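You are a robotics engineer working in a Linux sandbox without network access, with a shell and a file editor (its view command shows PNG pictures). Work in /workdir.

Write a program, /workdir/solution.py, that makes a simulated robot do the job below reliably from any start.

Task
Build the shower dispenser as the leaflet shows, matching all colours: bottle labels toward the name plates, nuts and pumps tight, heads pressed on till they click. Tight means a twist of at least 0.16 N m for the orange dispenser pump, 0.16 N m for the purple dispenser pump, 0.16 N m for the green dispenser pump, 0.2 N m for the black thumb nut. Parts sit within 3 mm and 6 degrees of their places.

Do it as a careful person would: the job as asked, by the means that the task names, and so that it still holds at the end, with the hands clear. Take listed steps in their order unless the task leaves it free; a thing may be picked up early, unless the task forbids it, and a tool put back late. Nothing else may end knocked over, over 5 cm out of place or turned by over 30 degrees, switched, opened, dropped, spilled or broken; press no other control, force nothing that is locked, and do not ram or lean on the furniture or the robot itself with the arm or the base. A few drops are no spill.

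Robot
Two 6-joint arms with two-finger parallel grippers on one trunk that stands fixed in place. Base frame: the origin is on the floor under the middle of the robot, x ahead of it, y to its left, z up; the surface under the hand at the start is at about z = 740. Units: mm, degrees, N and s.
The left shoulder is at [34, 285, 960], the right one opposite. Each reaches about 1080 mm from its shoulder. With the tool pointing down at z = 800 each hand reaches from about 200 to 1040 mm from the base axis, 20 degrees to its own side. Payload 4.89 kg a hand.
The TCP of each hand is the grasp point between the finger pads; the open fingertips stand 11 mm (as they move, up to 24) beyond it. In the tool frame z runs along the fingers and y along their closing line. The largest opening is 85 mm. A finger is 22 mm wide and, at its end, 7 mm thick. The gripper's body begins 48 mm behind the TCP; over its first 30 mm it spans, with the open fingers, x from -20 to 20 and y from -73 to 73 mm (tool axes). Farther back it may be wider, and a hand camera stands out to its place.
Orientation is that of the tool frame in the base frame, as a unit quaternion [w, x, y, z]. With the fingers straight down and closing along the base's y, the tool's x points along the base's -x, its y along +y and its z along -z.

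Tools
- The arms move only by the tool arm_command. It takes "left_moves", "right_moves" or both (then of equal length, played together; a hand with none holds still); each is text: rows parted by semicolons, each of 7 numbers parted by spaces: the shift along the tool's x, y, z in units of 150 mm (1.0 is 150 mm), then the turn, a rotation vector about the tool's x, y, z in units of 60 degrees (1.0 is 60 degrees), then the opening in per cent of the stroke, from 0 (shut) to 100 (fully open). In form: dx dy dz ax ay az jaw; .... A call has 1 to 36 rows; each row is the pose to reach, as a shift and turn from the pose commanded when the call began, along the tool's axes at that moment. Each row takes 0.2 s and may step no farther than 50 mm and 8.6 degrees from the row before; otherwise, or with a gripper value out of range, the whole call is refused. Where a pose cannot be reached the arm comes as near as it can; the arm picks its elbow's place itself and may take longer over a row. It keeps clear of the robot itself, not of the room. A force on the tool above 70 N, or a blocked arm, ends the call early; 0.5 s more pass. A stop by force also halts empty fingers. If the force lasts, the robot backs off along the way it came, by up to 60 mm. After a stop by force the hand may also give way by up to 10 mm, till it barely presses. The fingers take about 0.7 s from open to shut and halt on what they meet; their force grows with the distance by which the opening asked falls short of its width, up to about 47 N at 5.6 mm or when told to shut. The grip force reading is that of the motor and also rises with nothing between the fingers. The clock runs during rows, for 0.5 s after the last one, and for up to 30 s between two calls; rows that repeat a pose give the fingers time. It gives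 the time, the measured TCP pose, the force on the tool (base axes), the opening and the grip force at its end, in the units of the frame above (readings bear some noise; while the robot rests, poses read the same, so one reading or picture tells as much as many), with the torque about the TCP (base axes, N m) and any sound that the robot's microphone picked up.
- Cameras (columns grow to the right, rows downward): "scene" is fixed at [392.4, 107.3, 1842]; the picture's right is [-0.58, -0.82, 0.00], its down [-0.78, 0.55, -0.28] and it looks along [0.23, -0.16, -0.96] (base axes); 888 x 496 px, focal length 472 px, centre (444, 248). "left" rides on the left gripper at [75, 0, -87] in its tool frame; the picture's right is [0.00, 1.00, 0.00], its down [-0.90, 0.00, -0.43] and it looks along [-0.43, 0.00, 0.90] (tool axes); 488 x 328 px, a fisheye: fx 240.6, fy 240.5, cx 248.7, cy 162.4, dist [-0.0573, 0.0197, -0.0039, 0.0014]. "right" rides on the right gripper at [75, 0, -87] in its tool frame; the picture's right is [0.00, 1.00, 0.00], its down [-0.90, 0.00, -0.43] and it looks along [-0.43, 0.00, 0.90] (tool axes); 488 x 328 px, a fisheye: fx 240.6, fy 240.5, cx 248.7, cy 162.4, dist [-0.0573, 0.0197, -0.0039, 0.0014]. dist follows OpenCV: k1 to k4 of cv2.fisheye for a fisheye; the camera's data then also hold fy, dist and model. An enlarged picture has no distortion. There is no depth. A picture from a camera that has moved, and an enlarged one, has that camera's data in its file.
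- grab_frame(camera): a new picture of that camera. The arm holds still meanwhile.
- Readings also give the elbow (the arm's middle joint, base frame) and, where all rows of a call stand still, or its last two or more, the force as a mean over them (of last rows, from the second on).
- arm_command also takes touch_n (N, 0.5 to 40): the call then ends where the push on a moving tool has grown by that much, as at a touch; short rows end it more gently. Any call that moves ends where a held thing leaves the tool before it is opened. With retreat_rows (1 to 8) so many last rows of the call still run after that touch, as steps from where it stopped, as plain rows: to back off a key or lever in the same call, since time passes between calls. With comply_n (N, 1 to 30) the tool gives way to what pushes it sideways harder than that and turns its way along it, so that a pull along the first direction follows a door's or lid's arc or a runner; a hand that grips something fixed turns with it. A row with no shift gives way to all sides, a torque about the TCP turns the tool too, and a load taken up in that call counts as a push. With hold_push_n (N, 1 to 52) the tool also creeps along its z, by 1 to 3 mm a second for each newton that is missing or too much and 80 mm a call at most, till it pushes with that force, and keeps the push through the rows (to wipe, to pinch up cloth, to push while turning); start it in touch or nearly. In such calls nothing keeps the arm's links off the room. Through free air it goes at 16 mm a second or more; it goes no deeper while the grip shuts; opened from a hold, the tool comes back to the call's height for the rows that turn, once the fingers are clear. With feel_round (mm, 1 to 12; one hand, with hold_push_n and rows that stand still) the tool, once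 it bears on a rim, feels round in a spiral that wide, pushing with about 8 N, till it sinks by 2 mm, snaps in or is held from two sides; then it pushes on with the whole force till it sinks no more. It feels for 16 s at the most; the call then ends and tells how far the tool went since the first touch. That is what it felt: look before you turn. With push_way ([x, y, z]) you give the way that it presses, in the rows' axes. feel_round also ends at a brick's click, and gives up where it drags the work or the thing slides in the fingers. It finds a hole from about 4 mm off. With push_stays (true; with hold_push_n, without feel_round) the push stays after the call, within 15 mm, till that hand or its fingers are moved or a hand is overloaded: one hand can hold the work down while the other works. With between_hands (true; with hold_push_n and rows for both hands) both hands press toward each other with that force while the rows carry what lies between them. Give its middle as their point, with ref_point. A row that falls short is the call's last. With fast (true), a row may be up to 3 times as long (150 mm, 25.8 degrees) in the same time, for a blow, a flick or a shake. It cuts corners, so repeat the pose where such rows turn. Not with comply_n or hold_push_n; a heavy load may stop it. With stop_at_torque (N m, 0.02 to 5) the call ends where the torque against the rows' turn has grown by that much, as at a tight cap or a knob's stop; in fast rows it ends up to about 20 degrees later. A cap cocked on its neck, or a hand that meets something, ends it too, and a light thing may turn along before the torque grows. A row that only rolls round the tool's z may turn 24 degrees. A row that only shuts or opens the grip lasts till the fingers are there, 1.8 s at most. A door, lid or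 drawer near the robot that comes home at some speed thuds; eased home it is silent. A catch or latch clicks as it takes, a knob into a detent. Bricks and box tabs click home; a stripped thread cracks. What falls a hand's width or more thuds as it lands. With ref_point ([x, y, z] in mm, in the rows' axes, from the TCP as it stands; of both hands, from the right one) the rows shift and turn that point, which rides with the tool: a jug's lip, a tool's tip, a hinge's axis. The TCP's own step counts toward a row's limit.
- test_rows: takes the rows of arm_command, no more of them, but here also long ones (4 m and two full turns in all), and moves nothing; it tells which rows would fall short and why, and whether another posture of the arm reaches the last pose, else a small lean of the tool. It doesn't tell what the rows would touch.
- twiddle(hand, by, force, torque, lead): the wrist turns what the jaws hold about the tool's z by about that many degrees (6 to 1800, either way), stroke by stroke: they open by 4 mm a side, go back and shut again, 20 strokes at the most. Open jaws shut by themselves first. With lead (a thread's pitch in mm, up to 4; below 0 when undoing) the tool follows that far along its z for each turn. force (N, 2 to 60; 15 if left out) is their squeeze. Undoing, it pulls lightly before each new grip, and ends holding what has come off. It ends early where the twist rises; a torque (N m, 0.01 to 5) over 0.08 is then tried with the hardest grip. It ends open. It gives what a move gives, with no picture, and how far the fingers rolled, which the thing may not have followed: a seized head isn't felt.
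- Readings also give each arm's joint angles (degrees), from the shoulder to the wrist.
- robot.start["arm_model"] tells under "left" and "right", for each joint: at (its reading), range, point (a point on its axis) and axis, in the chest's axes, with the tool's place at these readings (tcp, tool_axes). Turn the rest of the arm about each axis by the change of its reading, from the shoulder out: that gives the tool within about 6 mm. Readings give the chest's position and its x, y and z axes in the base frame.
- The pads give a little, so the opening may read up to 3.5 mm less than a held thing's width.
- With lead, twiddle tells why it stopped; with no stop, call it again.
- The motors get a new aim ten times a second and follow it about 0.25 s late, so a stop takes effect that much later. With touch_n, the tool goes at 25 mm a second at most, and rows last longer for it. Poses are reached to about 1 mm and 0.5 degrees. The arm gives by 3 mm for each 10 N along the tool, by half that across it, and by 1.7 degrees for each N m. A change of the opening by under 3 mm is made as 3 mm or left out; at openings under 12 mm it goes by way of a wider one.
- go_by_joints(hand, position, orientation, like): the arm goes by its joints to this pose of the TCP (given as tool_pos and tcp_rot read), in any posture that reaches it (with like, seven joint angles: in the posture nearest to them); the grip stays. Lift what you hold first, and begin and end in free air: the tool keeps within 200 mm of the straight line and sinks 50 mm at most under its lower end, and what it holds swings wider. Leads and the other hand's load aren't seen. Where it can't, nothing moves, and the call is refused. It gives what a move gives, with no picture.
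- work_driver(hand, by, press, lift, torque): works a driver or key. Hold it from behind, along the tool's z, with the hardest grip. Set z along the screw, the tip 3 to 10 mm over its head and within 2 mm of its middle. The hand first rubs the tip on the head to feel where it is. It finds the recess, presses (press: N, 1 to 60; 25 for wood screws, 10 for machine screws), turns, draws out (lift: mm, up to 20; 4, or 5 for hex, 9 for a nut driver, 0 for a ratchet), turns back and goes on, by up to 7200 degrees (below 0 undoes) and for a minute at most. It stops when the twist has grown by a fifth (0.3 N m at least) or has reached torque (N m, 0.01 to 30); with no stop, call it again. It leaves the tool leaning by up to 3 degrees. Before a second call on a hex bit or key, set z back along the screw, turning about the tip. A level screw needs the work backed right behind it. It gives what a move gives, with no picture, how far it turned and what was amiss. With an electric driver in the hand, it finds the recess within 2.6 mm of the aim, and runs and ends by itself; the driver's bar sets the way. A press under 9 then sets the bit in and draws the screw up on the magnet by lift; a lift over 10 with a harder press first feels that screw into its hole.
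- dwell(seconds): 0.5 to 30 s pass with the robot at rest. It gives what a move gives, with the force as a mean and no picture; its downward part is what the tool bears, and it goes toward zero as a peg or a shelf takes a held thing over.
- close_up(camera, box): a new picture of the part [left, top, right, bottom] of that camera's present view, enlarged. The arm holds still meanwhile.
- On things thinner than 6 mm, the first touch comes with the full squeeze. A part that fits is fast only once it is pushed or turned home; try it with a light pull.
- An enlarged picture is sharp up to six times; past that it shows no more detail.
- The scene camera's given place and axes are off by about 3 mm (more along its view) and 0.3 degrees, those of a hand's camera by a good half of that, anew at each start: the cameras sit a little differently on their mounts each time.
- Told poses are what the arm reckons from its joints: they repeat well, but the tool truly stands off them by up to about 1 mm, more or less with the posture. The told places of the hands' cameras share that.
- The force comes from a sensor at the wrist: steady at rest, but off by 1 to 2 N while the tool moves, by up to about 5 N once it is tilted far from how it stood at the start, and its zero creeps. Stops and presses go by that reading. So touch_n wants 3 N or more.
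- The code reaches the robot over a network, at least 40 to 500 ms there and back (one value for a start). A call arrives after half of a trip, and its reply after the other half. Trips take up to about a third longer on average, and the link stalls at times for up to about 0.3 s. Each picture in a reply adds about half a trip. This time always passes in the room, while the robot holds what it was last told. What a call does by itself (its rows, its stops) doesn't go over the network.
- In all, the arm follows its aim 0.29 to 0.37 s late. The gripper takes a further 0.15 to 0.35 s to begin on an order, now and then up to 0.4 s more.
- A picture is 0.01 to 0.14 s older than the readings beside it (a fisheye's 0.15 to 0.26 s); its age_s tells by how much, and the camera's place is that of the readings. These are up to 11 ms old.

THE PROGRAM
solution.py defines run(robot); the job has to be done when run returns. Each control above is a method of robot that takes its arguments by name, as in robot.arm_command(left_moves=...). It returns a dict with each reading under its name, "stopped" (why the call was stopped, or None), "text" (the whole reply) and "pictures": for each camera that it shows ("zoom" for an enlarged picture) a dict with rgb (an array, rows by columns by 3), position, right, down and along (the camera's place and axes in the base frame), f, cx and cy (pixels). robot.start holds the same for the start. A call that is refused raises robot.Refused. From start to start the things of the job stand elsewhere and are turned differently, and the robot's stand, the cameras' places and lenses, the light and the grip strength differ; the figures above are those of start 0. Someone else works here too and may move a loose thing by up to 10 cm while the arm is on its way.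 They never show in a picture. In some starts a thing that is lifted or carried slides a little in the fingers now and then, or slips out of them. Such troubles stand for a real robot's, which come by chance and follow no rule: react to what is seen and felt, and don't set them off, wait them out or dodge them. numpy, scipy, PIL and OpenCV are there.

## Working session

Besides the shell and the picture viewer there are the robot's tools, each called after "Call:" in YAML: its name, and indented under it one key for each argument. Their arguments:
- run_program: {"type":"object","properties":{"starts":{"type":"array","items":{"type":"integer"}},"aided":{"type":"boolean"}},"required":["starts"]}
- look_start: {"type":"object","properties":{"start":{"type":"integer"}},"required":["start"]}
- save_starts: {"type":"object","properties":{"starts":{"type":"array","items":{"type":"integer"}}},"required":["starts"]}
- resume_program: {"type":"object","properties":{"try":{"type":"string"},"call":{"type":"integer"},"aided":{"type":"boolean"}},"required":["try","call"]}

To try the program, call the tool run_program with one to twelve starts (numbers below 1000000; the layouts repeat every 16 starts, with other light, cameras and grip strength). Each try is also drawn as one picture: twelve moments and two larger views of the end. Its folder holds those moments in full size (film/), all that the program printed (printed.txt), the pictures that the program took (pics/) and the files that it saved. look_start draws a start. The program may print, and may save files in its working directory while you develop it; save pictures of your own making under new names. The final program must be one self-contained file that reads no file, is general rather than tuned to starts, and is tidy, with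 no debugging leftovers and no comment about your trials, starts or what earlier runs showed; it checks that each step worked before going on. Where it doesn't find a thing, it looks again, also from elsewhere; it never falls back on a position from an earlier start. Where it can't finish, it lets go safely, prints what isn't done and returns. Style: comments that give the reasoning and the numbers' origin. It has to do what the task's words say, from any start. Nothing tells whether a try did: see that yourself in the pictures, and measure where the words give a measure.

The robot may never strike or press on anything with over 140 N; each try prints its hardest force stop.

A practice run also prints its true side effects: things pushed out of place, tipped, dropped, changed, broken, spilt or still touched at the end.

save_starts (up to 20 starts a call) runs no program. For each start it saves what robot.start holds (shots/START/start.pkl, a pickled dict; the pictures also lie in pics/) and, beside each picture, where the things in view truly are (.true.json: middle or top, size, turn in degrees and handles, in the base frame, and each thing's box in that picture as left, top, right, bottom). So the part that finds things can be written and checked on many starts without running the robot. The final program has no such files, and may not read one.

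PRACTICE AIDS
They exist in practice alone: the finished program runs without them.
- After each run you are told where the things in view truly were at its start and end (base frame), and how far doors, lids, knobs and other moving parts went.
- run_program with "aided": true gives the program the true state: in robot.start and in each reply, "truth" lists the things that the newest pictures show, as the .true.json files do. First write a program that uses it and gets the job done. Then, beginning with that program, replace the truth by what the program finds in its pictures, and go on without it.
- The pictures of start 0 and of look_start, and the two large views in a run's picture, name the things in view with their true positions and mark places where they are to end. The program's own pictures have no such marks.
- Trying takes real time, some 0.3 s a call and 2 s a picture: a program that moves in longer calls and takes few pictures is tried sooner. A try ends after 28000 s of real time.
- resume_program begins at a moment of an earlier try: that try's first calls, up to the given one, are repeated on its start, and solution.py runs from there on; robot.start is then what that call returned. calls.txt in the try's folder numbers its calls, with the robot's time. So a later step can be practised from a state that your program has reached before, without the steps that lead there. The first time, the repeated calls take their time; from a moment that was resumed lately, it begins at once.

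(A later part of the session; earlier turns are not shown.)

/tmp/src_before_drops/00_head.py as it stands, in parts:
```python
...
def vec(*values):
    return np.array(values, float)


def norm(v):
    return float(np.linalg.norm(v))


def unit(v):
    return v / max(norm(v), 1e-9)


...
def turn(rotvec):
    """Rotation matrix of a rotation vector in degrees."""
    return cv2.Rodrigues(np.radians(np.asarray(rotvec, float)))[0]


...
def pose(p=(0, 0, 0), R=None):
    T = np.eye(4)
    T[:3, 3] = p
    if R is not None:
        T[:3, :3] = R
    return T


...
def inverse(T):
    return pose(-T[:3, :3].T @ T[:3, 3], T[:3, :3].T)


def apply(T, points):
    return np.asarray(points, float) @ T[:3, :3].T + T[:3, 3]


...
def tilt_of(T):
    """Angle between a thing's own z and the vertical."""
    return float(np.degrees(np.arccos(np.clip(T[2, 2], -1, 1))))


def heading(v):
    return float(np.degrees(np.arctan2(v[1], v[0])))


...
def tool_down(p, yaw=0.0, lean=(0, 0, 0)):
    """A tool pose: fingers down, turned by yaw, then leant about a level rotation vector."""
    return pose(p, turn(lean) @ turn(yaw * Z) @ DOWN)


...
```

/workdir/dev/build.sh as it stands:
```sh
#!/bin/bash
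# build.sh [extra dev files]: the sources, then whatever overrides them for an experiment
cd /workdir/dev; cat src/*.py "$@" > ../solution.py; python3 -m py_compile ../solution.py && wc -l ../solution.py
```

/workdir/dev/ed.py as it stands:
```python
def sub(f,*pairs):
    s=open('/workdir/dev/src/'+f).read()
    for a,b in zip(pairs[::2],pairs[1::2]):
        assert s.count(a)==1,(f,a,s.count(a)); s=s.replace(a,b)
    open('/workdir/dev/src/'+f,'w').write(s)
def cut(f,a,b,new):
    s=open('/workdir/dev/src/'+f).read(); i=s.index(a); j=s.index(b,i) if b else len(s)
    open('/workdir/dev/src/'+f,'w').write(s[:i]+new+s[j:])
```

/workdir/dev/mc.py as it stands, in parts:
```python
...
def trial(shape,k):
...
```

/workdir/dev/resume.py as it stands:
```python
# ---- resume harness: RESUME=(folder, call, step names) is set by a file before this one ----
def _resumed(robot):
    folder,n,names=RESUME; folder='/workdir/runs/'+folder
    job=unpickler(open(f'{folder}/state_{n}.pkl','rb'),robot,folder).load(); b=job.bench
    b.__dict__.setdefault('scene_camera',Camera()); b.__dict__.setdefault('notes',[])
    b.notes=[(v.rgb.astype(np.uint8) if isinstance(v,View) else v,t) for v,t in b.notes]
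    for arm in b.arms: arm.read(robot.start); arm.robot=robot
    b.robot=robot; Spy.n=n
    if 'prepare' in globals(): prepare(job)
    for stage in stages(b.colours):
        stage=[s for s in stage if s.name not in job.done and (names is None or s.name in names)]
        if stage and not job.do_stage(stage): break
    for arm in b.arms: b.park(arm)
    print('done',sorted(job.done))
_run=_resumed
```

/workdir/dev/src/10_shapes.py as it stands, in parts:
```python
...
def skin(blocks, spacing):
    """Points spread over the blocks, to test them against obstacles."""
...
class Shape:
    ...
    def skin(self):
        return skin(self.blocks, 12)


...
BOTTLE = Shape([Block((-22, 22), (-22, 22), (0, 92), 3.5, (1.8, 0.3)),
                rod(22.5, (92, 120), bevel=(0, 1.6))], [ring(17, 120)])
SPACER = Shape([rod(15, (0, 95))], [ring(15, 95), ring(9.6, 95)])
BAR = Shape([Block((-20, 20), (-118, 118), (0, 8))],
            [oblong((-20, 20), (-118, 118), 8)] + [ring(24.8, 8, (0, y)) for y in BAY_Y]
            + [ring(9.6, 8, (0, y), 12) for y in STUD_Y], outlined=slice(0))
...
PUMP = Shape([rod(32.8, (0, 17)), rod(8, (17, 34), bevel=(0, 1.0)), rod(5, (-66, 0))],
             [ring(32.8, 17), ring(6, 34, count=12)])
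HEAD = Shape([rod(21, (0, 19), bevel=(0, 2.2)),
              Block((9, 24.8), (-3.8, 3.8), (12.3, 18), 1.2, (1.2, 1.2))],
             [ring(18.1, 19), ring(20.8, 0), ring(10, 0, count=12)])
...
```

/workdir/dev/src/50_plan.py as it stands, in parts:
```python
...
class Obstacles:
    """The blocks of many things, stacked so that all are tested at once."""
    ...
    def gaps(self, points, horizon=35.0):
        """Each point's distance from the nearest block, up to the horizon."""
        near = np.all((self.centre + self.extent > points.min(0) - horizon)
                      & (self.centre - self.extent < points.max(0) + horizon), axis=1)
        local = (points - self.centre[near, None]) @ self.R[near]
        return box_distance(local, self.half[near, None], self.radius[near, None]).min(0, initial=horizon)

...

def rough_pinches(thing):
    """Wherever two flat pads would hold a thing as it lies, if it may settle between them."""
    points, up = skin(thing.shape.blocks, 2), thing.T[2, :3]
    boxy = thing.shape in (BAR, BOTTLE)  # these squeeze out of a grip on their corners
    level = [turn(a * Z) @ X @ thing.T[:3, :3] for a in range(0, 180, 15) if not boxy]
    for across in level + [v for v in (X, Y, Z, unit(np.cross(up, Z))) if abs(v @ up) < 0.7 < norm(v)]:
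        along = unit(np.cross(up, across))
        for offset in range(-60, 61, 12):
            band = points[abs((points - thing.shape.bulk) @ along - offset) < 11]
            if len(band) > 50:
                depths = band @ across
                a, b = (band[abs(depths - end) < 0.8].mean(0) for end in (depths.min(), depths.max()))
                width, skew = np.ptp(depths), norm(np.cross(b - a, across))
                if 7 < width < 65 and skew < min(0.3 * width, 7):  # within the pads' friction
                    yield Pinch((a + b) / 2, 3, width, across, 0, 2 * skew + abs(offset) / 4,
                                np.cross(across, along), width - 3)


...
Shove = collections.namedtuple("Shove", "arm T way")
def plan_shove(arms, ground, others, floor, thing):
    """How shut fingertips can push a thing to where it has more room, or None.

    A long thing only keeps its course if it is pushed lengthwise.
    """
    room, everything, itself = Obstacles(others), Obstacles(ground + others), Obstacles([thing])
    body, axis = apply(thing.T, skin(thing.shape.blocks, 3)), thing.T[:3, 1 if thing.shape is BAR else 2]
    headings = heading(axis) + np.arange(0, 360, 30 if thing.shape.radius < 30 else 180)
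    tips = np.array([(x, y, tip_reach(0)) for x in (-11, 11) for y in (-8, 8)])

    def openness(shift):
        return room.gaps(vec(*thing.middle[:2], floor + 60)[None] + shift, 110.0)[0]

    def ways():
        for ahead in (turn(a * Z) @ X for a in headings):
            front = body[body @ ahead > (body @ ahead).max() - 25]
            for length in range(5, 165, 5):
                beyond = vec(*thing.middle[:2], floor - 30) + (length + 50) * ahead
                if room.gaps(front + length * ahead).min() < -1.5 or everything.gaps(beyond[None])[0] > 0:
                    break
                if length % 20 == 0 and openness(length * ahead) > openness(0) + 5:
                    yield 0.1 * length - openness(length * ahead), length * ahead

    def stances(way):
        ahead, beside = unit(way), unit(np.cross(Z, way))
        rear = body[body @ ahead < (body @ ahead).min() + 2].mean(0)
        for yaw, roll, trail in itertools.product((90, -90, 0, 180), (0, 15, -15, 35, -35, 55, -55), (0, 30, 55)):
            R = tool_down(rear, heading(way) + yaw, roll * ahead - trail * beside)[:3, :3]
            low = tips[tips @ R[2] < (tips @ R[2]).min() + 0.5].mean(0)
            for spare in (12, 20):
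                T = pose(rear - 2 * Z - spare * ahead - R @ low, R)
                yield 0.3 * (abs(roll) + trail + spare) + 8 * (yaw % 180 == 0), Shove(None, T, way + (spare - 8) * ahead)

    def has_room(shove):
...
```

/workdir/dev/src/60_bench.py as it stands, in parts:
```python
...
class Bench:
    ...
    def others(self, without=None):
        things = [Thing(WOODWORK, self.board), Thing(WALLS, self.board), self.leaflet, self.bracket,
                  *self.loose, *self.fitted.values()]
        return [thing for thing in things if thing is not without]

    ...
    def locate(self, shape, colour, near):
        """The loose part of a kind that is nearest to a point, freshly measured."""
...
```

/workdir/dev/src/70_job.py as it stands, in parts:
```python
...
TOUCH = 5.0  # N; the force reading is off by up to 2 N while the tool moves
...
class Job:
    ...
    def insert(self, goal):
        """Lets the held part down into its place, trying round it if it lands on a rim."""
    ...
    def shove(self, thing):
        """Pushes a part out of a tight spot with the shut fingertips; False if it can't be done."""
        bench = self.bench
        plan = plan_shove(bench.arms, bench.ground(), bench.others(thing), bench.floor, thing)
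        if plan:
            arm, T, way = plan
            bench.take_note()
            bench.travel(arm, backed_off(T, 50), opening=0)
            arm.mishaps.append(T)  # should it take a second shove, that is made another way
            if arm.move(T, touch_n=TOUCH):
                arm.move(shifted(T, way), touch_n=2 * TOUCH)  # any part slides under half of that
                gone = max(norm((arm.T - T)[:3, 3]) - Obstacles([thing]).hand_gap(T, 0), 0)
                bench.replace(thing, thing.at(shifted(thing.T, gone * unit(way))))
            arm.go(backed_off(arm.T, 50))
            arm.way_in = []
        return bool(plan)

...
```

```bash
cd /workdir/dev; cat > /tmp/t.py <<'EOF'
import sys; sys.path.insert(0,'/workdir/dev'); sys.argv=['x']
from mc import *
old=S.cheapest
def ch(options,*stages,**kw):
    cnt=collections.Counter(); options=list(options); cnt['opts']=len(options)
    def wrap_(i,st):
        def f(o):
            for x in st(o): cnt[st.__name__]+=1; yield x
        return f
    r=old(options,*[wrap_(i,s) for i,s in enumerate(stages)],**kw); print('   ',dict(cnt),r is not None); return r
S.cheapest=ch
op=Job.place
def place(self,step):
    t=self.bench.locate(); print('  at',np.round(apply(inverse(self.bench.board),t.middle),1),'tilt',round(tilt_of(t.T)),'gap',Obstacles(self.bench.others(t)).gaps(apply(t.T,t.shape.skin)).min().round(1)); return op(self,step)
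Job.place=place
for sh,k in ((BAR,12),(BAR,23),(BAR,10),(SPACER,2),(SPACER,24),(HEAD,27),(PUMP,42)):
    print(trial(sh,k))
EOF
python3 /tmp/t.py
```

```text
  at [-16.3  -1.6   7.3] tilt 8 gap 0.1
    {'opts': 0} False
    {'opts': 0} False
    {'opts': 0} False
    {'opts': 4, 'stances': 672, 'has_room': 56, 'has_route': 1} True
  at [ -17.2 -159.6    7.3] tilt 8 gap 0.1
    {'opts': 0} False
    {'opts': 0} False
    {'opts': 0} False
    {'opts': 4, 'stances': 672, 'has_room': 40, 'has_route': 1} True
  at [ -17.5 -197.6    7.3] tilt 8 gap 0.1
    {'opts': 0} False
    {'opts': 0} False
    {'opts': 0} False
    {'opts': 0} False
('FAIL', ' 12 rel [-16.  -2.   7.] tilt 8 axis 90:', ['drag([  -1. -164.] y-0 l0)', 'drag([ -0. -44.] y-0 l0)'], 1.4393994808197021)
  at [-46.5  12.5  10.5] tilt 16 gap 0.1
    {'opts': 0} False
    {'opts': 0} False
    {'opts': 0} False
    {'opts': 2, 'stances': 336, 'has_room': 47, 'has_route': 1} True
  at [-58.8 170.   10.5] tilt 16 gap 0.2
    {'opts': 0} False
    {'opts': 0} False
    {'opts': 0} False
    {'opts': 0} False
('FAIL', ' 23 rel [-46.  12.  10.] tilt 16 axis 94:', ['drag([-13. 163.] y4 l0)'], 0.7005884647369385)
  at [-66.6   4.   15.2] tilt 16 gap 0.5
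    {'opts': 6} False
    {'opts': 18} False
    {'opts': 0} False
    {'opts': 0} False
('FAIL', ' 10 rel [-67.   4.  15.] tilt 16 axis 92:', [], 0.2786290645599365)
  at [-8.3 36.9  7.5] tilt 90 gap 0.6
    {'opts': 2} False
    {'opts': 2} False
    {'opts': 10} False
    {'opts': 356} False
    {'opts': 7, 'stances': 1176} False
('FAIL', '  2 rel [-8. 37.  7.] tilt 90 axis -98:', [], 3.9374544620513916)
  at [-63.9  62.2   7.5] tilt 90 gap 0.3
    {'opts': 0} False
    {'opts': 0} False
    {'opts': 6} False
    {'opts': 406} False
    {'opts': 4, 'stances': 672} False
('FAIL', ' 24 rel [-64.  62.   7.] tilt 90 axis -96:', [], 3.4982926845550537)
  at [ 114.7 -259.8    9.1] tilt 180 gap 35.0
    {'opts': 0} False
    {'opts': 0} False
    {'opts': 30} False
    {'opts': 596} False
    {'opts': 54, 'stances': 9072} False
('FAIL', ' 27 rel [ 115. -260.    9.] tilt 180 axis -76:', [], 9.399797439575195)
  at [ 110.5 -219.2   17.4] tilt 78 gap 11.5
    {'opts': 24} False
    {'opts': 52} False
    {'opts': 530} False
    {'opts': 10, 'stances': 1680} False
('FAIL', ' 42 rel [ 110. -219.   17.] tilt 78 axis -133:', [], 3.2592146396636963)
```

```bash
cd /workdir/dev; cat > /tmp/e.py <<'EOF'
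from ed import *
sub('50_plan.py','''    boxy = thing.shape in (BAR, BOTTLE)  # these squeeze out of a grip on their corners
    level = [turn(a * Z) @ X @ thing.T[:3, :3] for a in range(0, 180, 15) if not boxy]
    for across in level + [v for v in (X, Y, Z, unit(np.cross(up, Z))) if abs(v @ up) < 0.7 < norm(v)]:
''','''    boxy = thing.shape in (BAR, BOTTLE)  # these squeeze out of a grip on their corners
    level = [turn(a * Z) @ X @ thing.T[:3, :3] for a in range(0, 180, 15) if not boxy]
    square = [X, Y, Z, unit(np.cross(up, long_axis(thing.shape)))]
    for across in level + [v for v in square if abs(v @ up) < 0.7 < norm(v)]:
''','''def rough_pinches(thing):''','''def long_axis(shape):
    return Y if shape is BAR else Z


def rough_pinches(thing):''',
'''    """How shut fingertips can push a thing to where it has more room, or None.

    A long thing only keeps its course if it is pushed lengthwise.
    """''','''    """How shut fingertips can push a thing to where it has more room, or None.

    It only keeps its course if it is pushed lengthwise, with the flat back of a finger.
    """''',
'''    body, axis = apply(thing.T, skin(thing.shape.blocks, 3)), thing.T[:3, 1 if thing.shape is BAR else 2]
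    headings = heading(axis) + np.arange(0, 360, 30 if thing.shape.radius < 30 else 180)
''','''    body, course = apply(thing.T, skin(thing.shape.blocks, 3)), heading(thing.T[:3, :3] @ long_axis(thing.shape))
''','for ahead in (turn(a * Z) @ X for a in headings):','for ahead in (turn(a * Z) @ X for a in (course, course + 180)):',
'''        for yaw, roll, trail in itertools.product((90, -90, 0, 180), (0, 15, -15, 35, -35, 55, -55), (0, 30, 55)):
            R = tool_down(rear, heading(way) + yaw, roll * ahead - trail * beside)[:3, :3]
            low = tips[tips @ R[2] < (tips @ R[2]).min() + 0.5].mean(0)
            for spare in (12, 20):
                T = pose(rear - 2 * Z - spare * ahead - R @ low, R)
                yield 0.3 * (abs(roll) + trail + spare) + 8 * (yaw % 180 == 0), Shove(None, T, way + (spare - 8) * ahead)
''','''        for yaw, lean, aside in itertools.product((90, -90), (0, 15, -15, 35, -35, 55, -55), (0, 7, -7)):
            R = tool_down(rear, heading(way) + yaw, lean * ahead)[:3, :3]
            lowest = tips[tips @ R[2] < (tips @ R[2]).min() + 0.5].mean(0)
            T = pose(rear - 2 * Z - 20 * ahead + aside * beside - R @ lowest, R)
            yield 0.3 * abs(lean) + abs(aside), Shove(None, T, way + 12 * ahead)  # a fingertip is 8 mm thick
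''')
EOF
PYTHONPATH=. python3 /tmp/e.py && ./build.sh && (OMP_NUM_THREADS=1 timeout 560 python3 mc.py BAR 0 60 > /tmp/mc1.txt 2>&1 & (export OMP_NUM_THREADS=1; python3 mc.py SPACER 2,24; python3 mc.py BAR 60 100) > /tmp/mc2.txt 2>&1; wait); cat /tmp/mc1.txt /tmp/mc2.txt
```

```text
2308 ../solution.py
BAR FAIL  13 rel [-3. -8. 18.] tilt 40 axis 96: drag([-19. 171.] y6 l35) 1s
BAR FAIL  17 rel [-69. -19.  15.] tilt 36 axis 90: drag([-0. 32.] y-180 l0) 1s
BAR FAIL  18 rel [ 4. -0. 18.] tilt 40 axis 90: drag([   1. -172.] y-180 l55) drag([  0. -52.] y-180 l55) 1s
BAR FAIL  28 rel [-53.  35.  11.] tilt 20 axis 93: drag([ -9. 152.] y3 l0) 2s
BAR FAIL  31 rel [-63. -15.  15.] tilt 36 axis 94: drag([-2. 32.] y4 l0) drag([-11. 172.] y-176 l15) 1s
BAR FAIL  39 rel [-10. -13.  14.] tilt 32 axis 95: drag([  15. -171.] y5 l0) 1s
BAR FAIL  49 rel [ -3. -23.  15.] tilt 36 axis 92: drag([ -5. 172.] y2 l35) drag([-1. 32.] y-178 l35) 2s
BAR FAIL  58 rel [ -2. -21.  18.] tilt 40 axis 87: drag([ -10. -172.] y-3 l35) drag([ -2. -32.] y-3 l35) 1s
BAR {'ok rough': 16, 'ok drag': 15, 'ok ': 14, 'ok drag rough': 5, 'FAIL drag': 4, 'FAIL drag drag': 4, 'ok drag drag': 1, 'ok drag drag rough': 1}
SPACER ok   2 rel [-8. 37.  7.] tilt 90 axis -98: drag([ -23. -170.] y-8 l15) 5s
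SPACER ok  24 rel [-64.  62.   7.] tilt 90 axis -96: drag([ 12. 111.] y174 l15) 5s
SPACER {'ok drag': 2}
BAR FAIL  62 rel [-47. -18.  13.] tilt 24 axis 74: 0s
BAR FAIL  64 rel [-37.   9.  21.] tilt 36 axis 109: drag([-55. 163.] y-161 l15) drag([-10.  30.] y19 l0) 2s
BAR FAIL  66 rel [-9.  7. 15.] tilt 32 axis 94: drag([-13. 171.] y4 l0) 1s
BAR FAIL  70 rel [-55.  11.  12.] tilt 24 axis 94: drag([-12. 172.] y4 l0) 0s
BAR FAIL  74 rel [-4. -3. 16.] tilt 40 axis 85: drag([ -14. -171.] y-5 l35) 1s
BAR FAIL  75 rel [-56.   7.  11.] tilt 20 axis 90: drag([ -1. 172.] y0 l0) 1s
BAR FAIL  76 rel [-69. -11.  16.] tilt 32 axis 89: 0s
BAR FAIL  79 rel [-66.  -8.  14.] tilt 32 axis 90: drag([   0. -172.] y0 l15) 0s
BAR FAIL  81 rel [-65.   8.  13.] tilt 24 axis 91: drag([ -2. 172.] y1 l15) 0s
BAR FAIL  82 rel [-59.  13.  13.] tilt 28 axis 87: 0s
BAR FAIL  84 rel [-3. 16. 15.] tilt 36 axis 87: drag([  -8. -172.] y-3 l35) drag([ -3. -72.] y-3 l35) 2s
BAR FAIL  87 rel [-13.  24.  16.] tilt 40 axis 77: drag([ -37. -168.] y-13 l35) 2s
BAR FAIL  90 rel [ 3.  8. 18.] tilt 40 axis 90: drag([   0. -172.] y0 l35) drag([  0. -52.] y0 l35) 2s
BAR FAIL  95 rel [-57.   8.  11.] tilt 20 axis 90: drag([ -1. 172.] y0 l0) 0s
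BAR {'ok ': 9, 'ok drag': 6, 'FAIL ': 3, 'ok rough': 9, 'FAIL drag drag': 3, 'FAIL drag': 8, 'ok drag drag': 1, 'ok drag rough': 1}
```

```bash
cd /workdir/dev; cat > /tmp/x.py <<'EOF'
RESUME=('017_start59',422,['lock bar'])
LIMIT=1900
EOF
./build.sh spy.py hooks.py /tmp/x.py resume.py
```

```text
2493 ../solution.py
```

Call:
resume_program:
  try: "017_start59"
  call: 422
  aided: true

```text
start 59: the program ran to its end; ended at 1440 s after 105 calls; force stops 0; side effects: none; picture: runs/023_start59/film.png
truly, at the start (base frame, mm): orange dispenser bottle middle [685.0, 213.0, 809.0], turned 106.0 degrees; purple dispenser bottle middle [693.0, 297.0, 809.0], turned -165.0 degrees; green dispenser bottle middle [548.0, 346.0, 809.0], turned 139.0 degrees; dispenser spacer tube middle [635.0, 320.0, 796.0], turned -90.0 degrees; dispenser spacer tube middle [635.0, 240.0, 796.0], turned -90.0 degrees; dispenser lock bar middle [540.0, 10.0, 765.0], turned -90.0 degrees; orange dispenser pump middle [745.0, -270.0, 809.0], turned -90.0 degrees; orange pump head middle [558.0, -326.0, 758.0], turned -159.0 degrees; purple dispenser pump middle [745.0, -336.0, 809.0], turned -90.0 degrees; purple pump head middle [488.0, -209.0, 758.0], turned 83.0 degrees; green dispenser pump middle [745.0, -204.0, 809.0], turned -90.0 degrees; green pump head middle [717.0, -422.0, 749.0], turned 146.0 degrees; black thumb nut middle [586.0, 269.0, 756.0], turned 33.0 degrees; black thumb nut middle [618.0, -354.0, 756.0], turned -93.0 degrees; dispenser bracket middle [680.0, 10.0, 809.0], turned -90.0 degrees; dispenser parts board middle [635.0, 10.0, 782.0], turned -90.0 degrees
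truly, at the end (base frame, mm): orange dispenser bottle middle [681.0, 67.0, 814.0], turned -90.0 degrees; purple dispenser bottle middle [681.0, 9.0, 814.0], turned -89.0 degrees; green dispenser bottle middle [680.0, -48.0, 814.0], turned -90.0 degrees; dispenser spacer tube middle [681.0, 114.0, 801.0], turned -158.0 degrees; dispenser spacer tube middle [681.0, -95.0, 801.0], turned 100.0 degrees; dispenser lock bar middle [681.0, 9.0, 853.0], turned -90.0 degrees; orange dispenser pump middle [745.0, -270.0, 809.0], turned -90.0 degrees; orange pump head middle [558.0, -326.0, 758.0], turned -159.0 degrees; purple dispenser pump middle [745.0, -336.0, 809.0], turned -90.0 degrees; purple pump head middle [488.0, -209.0, 758.0], turned 83.0 degrees; green dispenser pump middle [745.0, -204.0, 809.0], turned -90.0 degrees; green pump head middle [717.0, -422.0, 749.0], turned 146.0 degrees; black thumb nut middle [586.0, 269.0, 756.0], turned 33.0 degrees; black thumb nut middle [618.0, -354.0, 756.0], turned -93.0 degrees
done ['green bottle', 'left spacer', 'lock bar', 'orange bottle', 'purple bottle', 'right spacer']
clock 1440.1 calls 527
```

```bash
cd /workdir/dev; cut -c1-200 ../runs/023_start59/dev.txt | sed -n 7,70p; ./build.sh spy.py hooks.py
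```

```text
 442   1185   examine (-97.7 4.6 9.7) 127.74973903938162
 446   1194 recognise no -bar at (537.5 14.5 758.5) cpu 9.5
 446   1194   examine (-14.8 10.2 13.2) 127.74973903938162
 450   1211 recognise -bar (618.4 17.4 757.7) yaw -0.7 tilt 15.0 | err (-0.6 1.4 0.7) dyaw 0.3 ttilt 168 sup 0.76 cpu 10.1
 450   1211 survey loose 9 missing [] cpu 24.2
 450   1211   truth dispenser lock bar -91.0 168 rel (-16.2 6.2 8.2)
 454   1228 measure left -bar (618.3 17.3 757.6) yaw -0.7 tilt 13.0 | err (-0.7 1.3 0.6) dyaw 0.3 ttilt 168 sup 0.81
 454   1228 plan none
 454   1228 plan none
 454   1228 move_aside 0 False
 454   1228 plan none
 454   1228 move_aside 2 False
 454   1228 plan_shove left at (620.0 155.3 779.6) way (-2.1 -172.0 0.0) yaw -1 lean (0.0 0.0 0.0)
 459   1247    . arm_ l [619.0, 71.1, 780.4] F [-1.2, -0.1, -0.1] w 0.0 
 460   1249 shove True
 460   1249 ===== lock bar
 465   1262 recognise no -bar at (617.4 -58.6 757.6)
 465   1262 measure right None sup 0.11
 478   1290 recognise no -bar at (540.2 9.9 764.8)
 478   1290 measure left None sup 0.14
 478   1290   changes
 480   1298   examine (6.3 26.2 31.2) 127.74973903938162
 484   1307 recognise -bar (617.8 31.8 752.6) yaw -0.8 tilt 0.0 | err (-0.2 58.8 -0.4) dyaw 0.2 ttilt 180 sup 0.56 cpu 11.6
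 484   1307   examine (30.8 -37.8 101.4) 127.74973903938162
 489   1332 recognise -bar (618.0 -27.5 753.8) yaw -0.7 tilt 0.6 | err (0.0 -0.5 0.8) dyaw 0.3 ttilt 180 sup 0.77 cpu 12.0
 489   1332 survey loose 9 missing [] cpu 28.1
 489   1332   truth dispenser lock bar -91.0 180 rel (-17.2 -36.8 4.2)
 493   1352 measure right -bar (617.9 -27.7 752.8) yaw -0.8 tilt 0.0 | err (-0.1 -0.7 -0.2) dyaw 0.2 ttilt 180 sup 0.80
 493   1352 plan none
 493   1352 plan none
 493   1352 move_aside 0 False
 493   1352 plan none
 493   1352 move_aside 2 False
 493   1352 plan_shove right at (619.8 110.3 775.0) way (-2.4 -172.0 0.0) yaw -1 lean (0.0 0.0 0.0)
 498   1373    . arm_ r [618.4, -14.5, 775.1] F [0.1, -0.4, 0.7] w 0.0 
 499   1375 shove True
 499   1375 ===== lock bar
 503   1382 measure right -bar (616.1 -142.8 752.8) yaw -0.9 tilt 0.0 | err (0.1 0.2 -0.2) dyaw 0.1 ttilt 180 sup 0.79
 503   1382 plan right w 40 open 56 tip (0.0 0.0 2.5) yaw/lean 89 0 -> 90 0
 507   1392 measure_seat (680.7 9.2 848.8) yaw -0.0 vs nominal (0.0 0.0 0.0) sup 0.80
 515   1411 watch w 40.0  sup 0.75 -bar (616.2 -142.7 752.8) yaw -1.0 tilt 0.2 | err (0.2 0.3 -0.2) dyaw 0.0 ttilt 180
 517   1415 watch w 40.0  sup 0.67 -bar (680.3 9.3 902.8) yaw -0.0 tilt 0.3 | err (0.3 0.3 -0.2) dyaw 0.0 ttilt 180
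 520   1423    . arm_ r [681.1, 8.9, 873.8] F [-0.8, 0.7, 0.5] w 40.0 
 520   1423 lower -0.1
 526   1434 inspect lock bar: high 0.2 turned 0.0 -bar (680.8 8.8 853.0) yaw 0.0 tilt 0.2 | err (-0.2 -0.2 0.0) dyaw 0.0 ttilt 180 sup 0.80 paint 
2476 ../solution.py
```

```bash
cd /workdir/dev; cat > /tmp/e.py <<'EOF'
from ed import *
sub('50_plan.py','''        for yaw, lean, aside in itertools.product((90, -90), (0, 15, -15, 35, -35, 55, -55), (0, 7, -7)):
            R = tool_down(rear, heading(way) + yaw, lean * ahead)[:3, :3]
            lowest = tips[tips @ R[2] < (tips @ R[2]).min() + 0.5].mean(0)
            T = pose(rear - 2 * Z - 20 * ahead + aside * beside - R @ lowest, R)
            yield 0.3 * abs(lean) + abs(aside), Shove(None, T, way + 12 * ahead)  # a fingertip is 8 mm thick
''','''        for yaw, lean, aside in itertools.product((90, -90), (0, 15, -15, 35, -35, 55, -55), (0, 7, -7)):
            R = tool_down(rear, heading(way) + yaw, lean * ahead)[:3, :3]
            lowest = tips[tips @ R[2] < (tips @ R[2]).min() + 0.5].mean(0)
            for height in (rear[2] - 2, floor + 2.5):  # low is better: what leans may sink on the way
                T = pose(vec(*rear[:2], height) - 20 * ahead + aside * beside - R @ lowest, R)
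                cost = 0.3 * abs(lean) + abs(aside) + 3 * (height - floor)
                yield cost, Shove(None, T, way + 12 * ahead)  # a fingertip is 8 mm thick
''')
sub('70_job.py','touch_n=2 * TOUCH)  # any part slides under half of that','touch_n=20)  # the bar, the heaviest, slides at about 10 N')
EOF
PYTHONPATH=. python3 /tmp/e.py && ./build.sh spy.py hooks.py
```

```text
2478 ../solution.py
```

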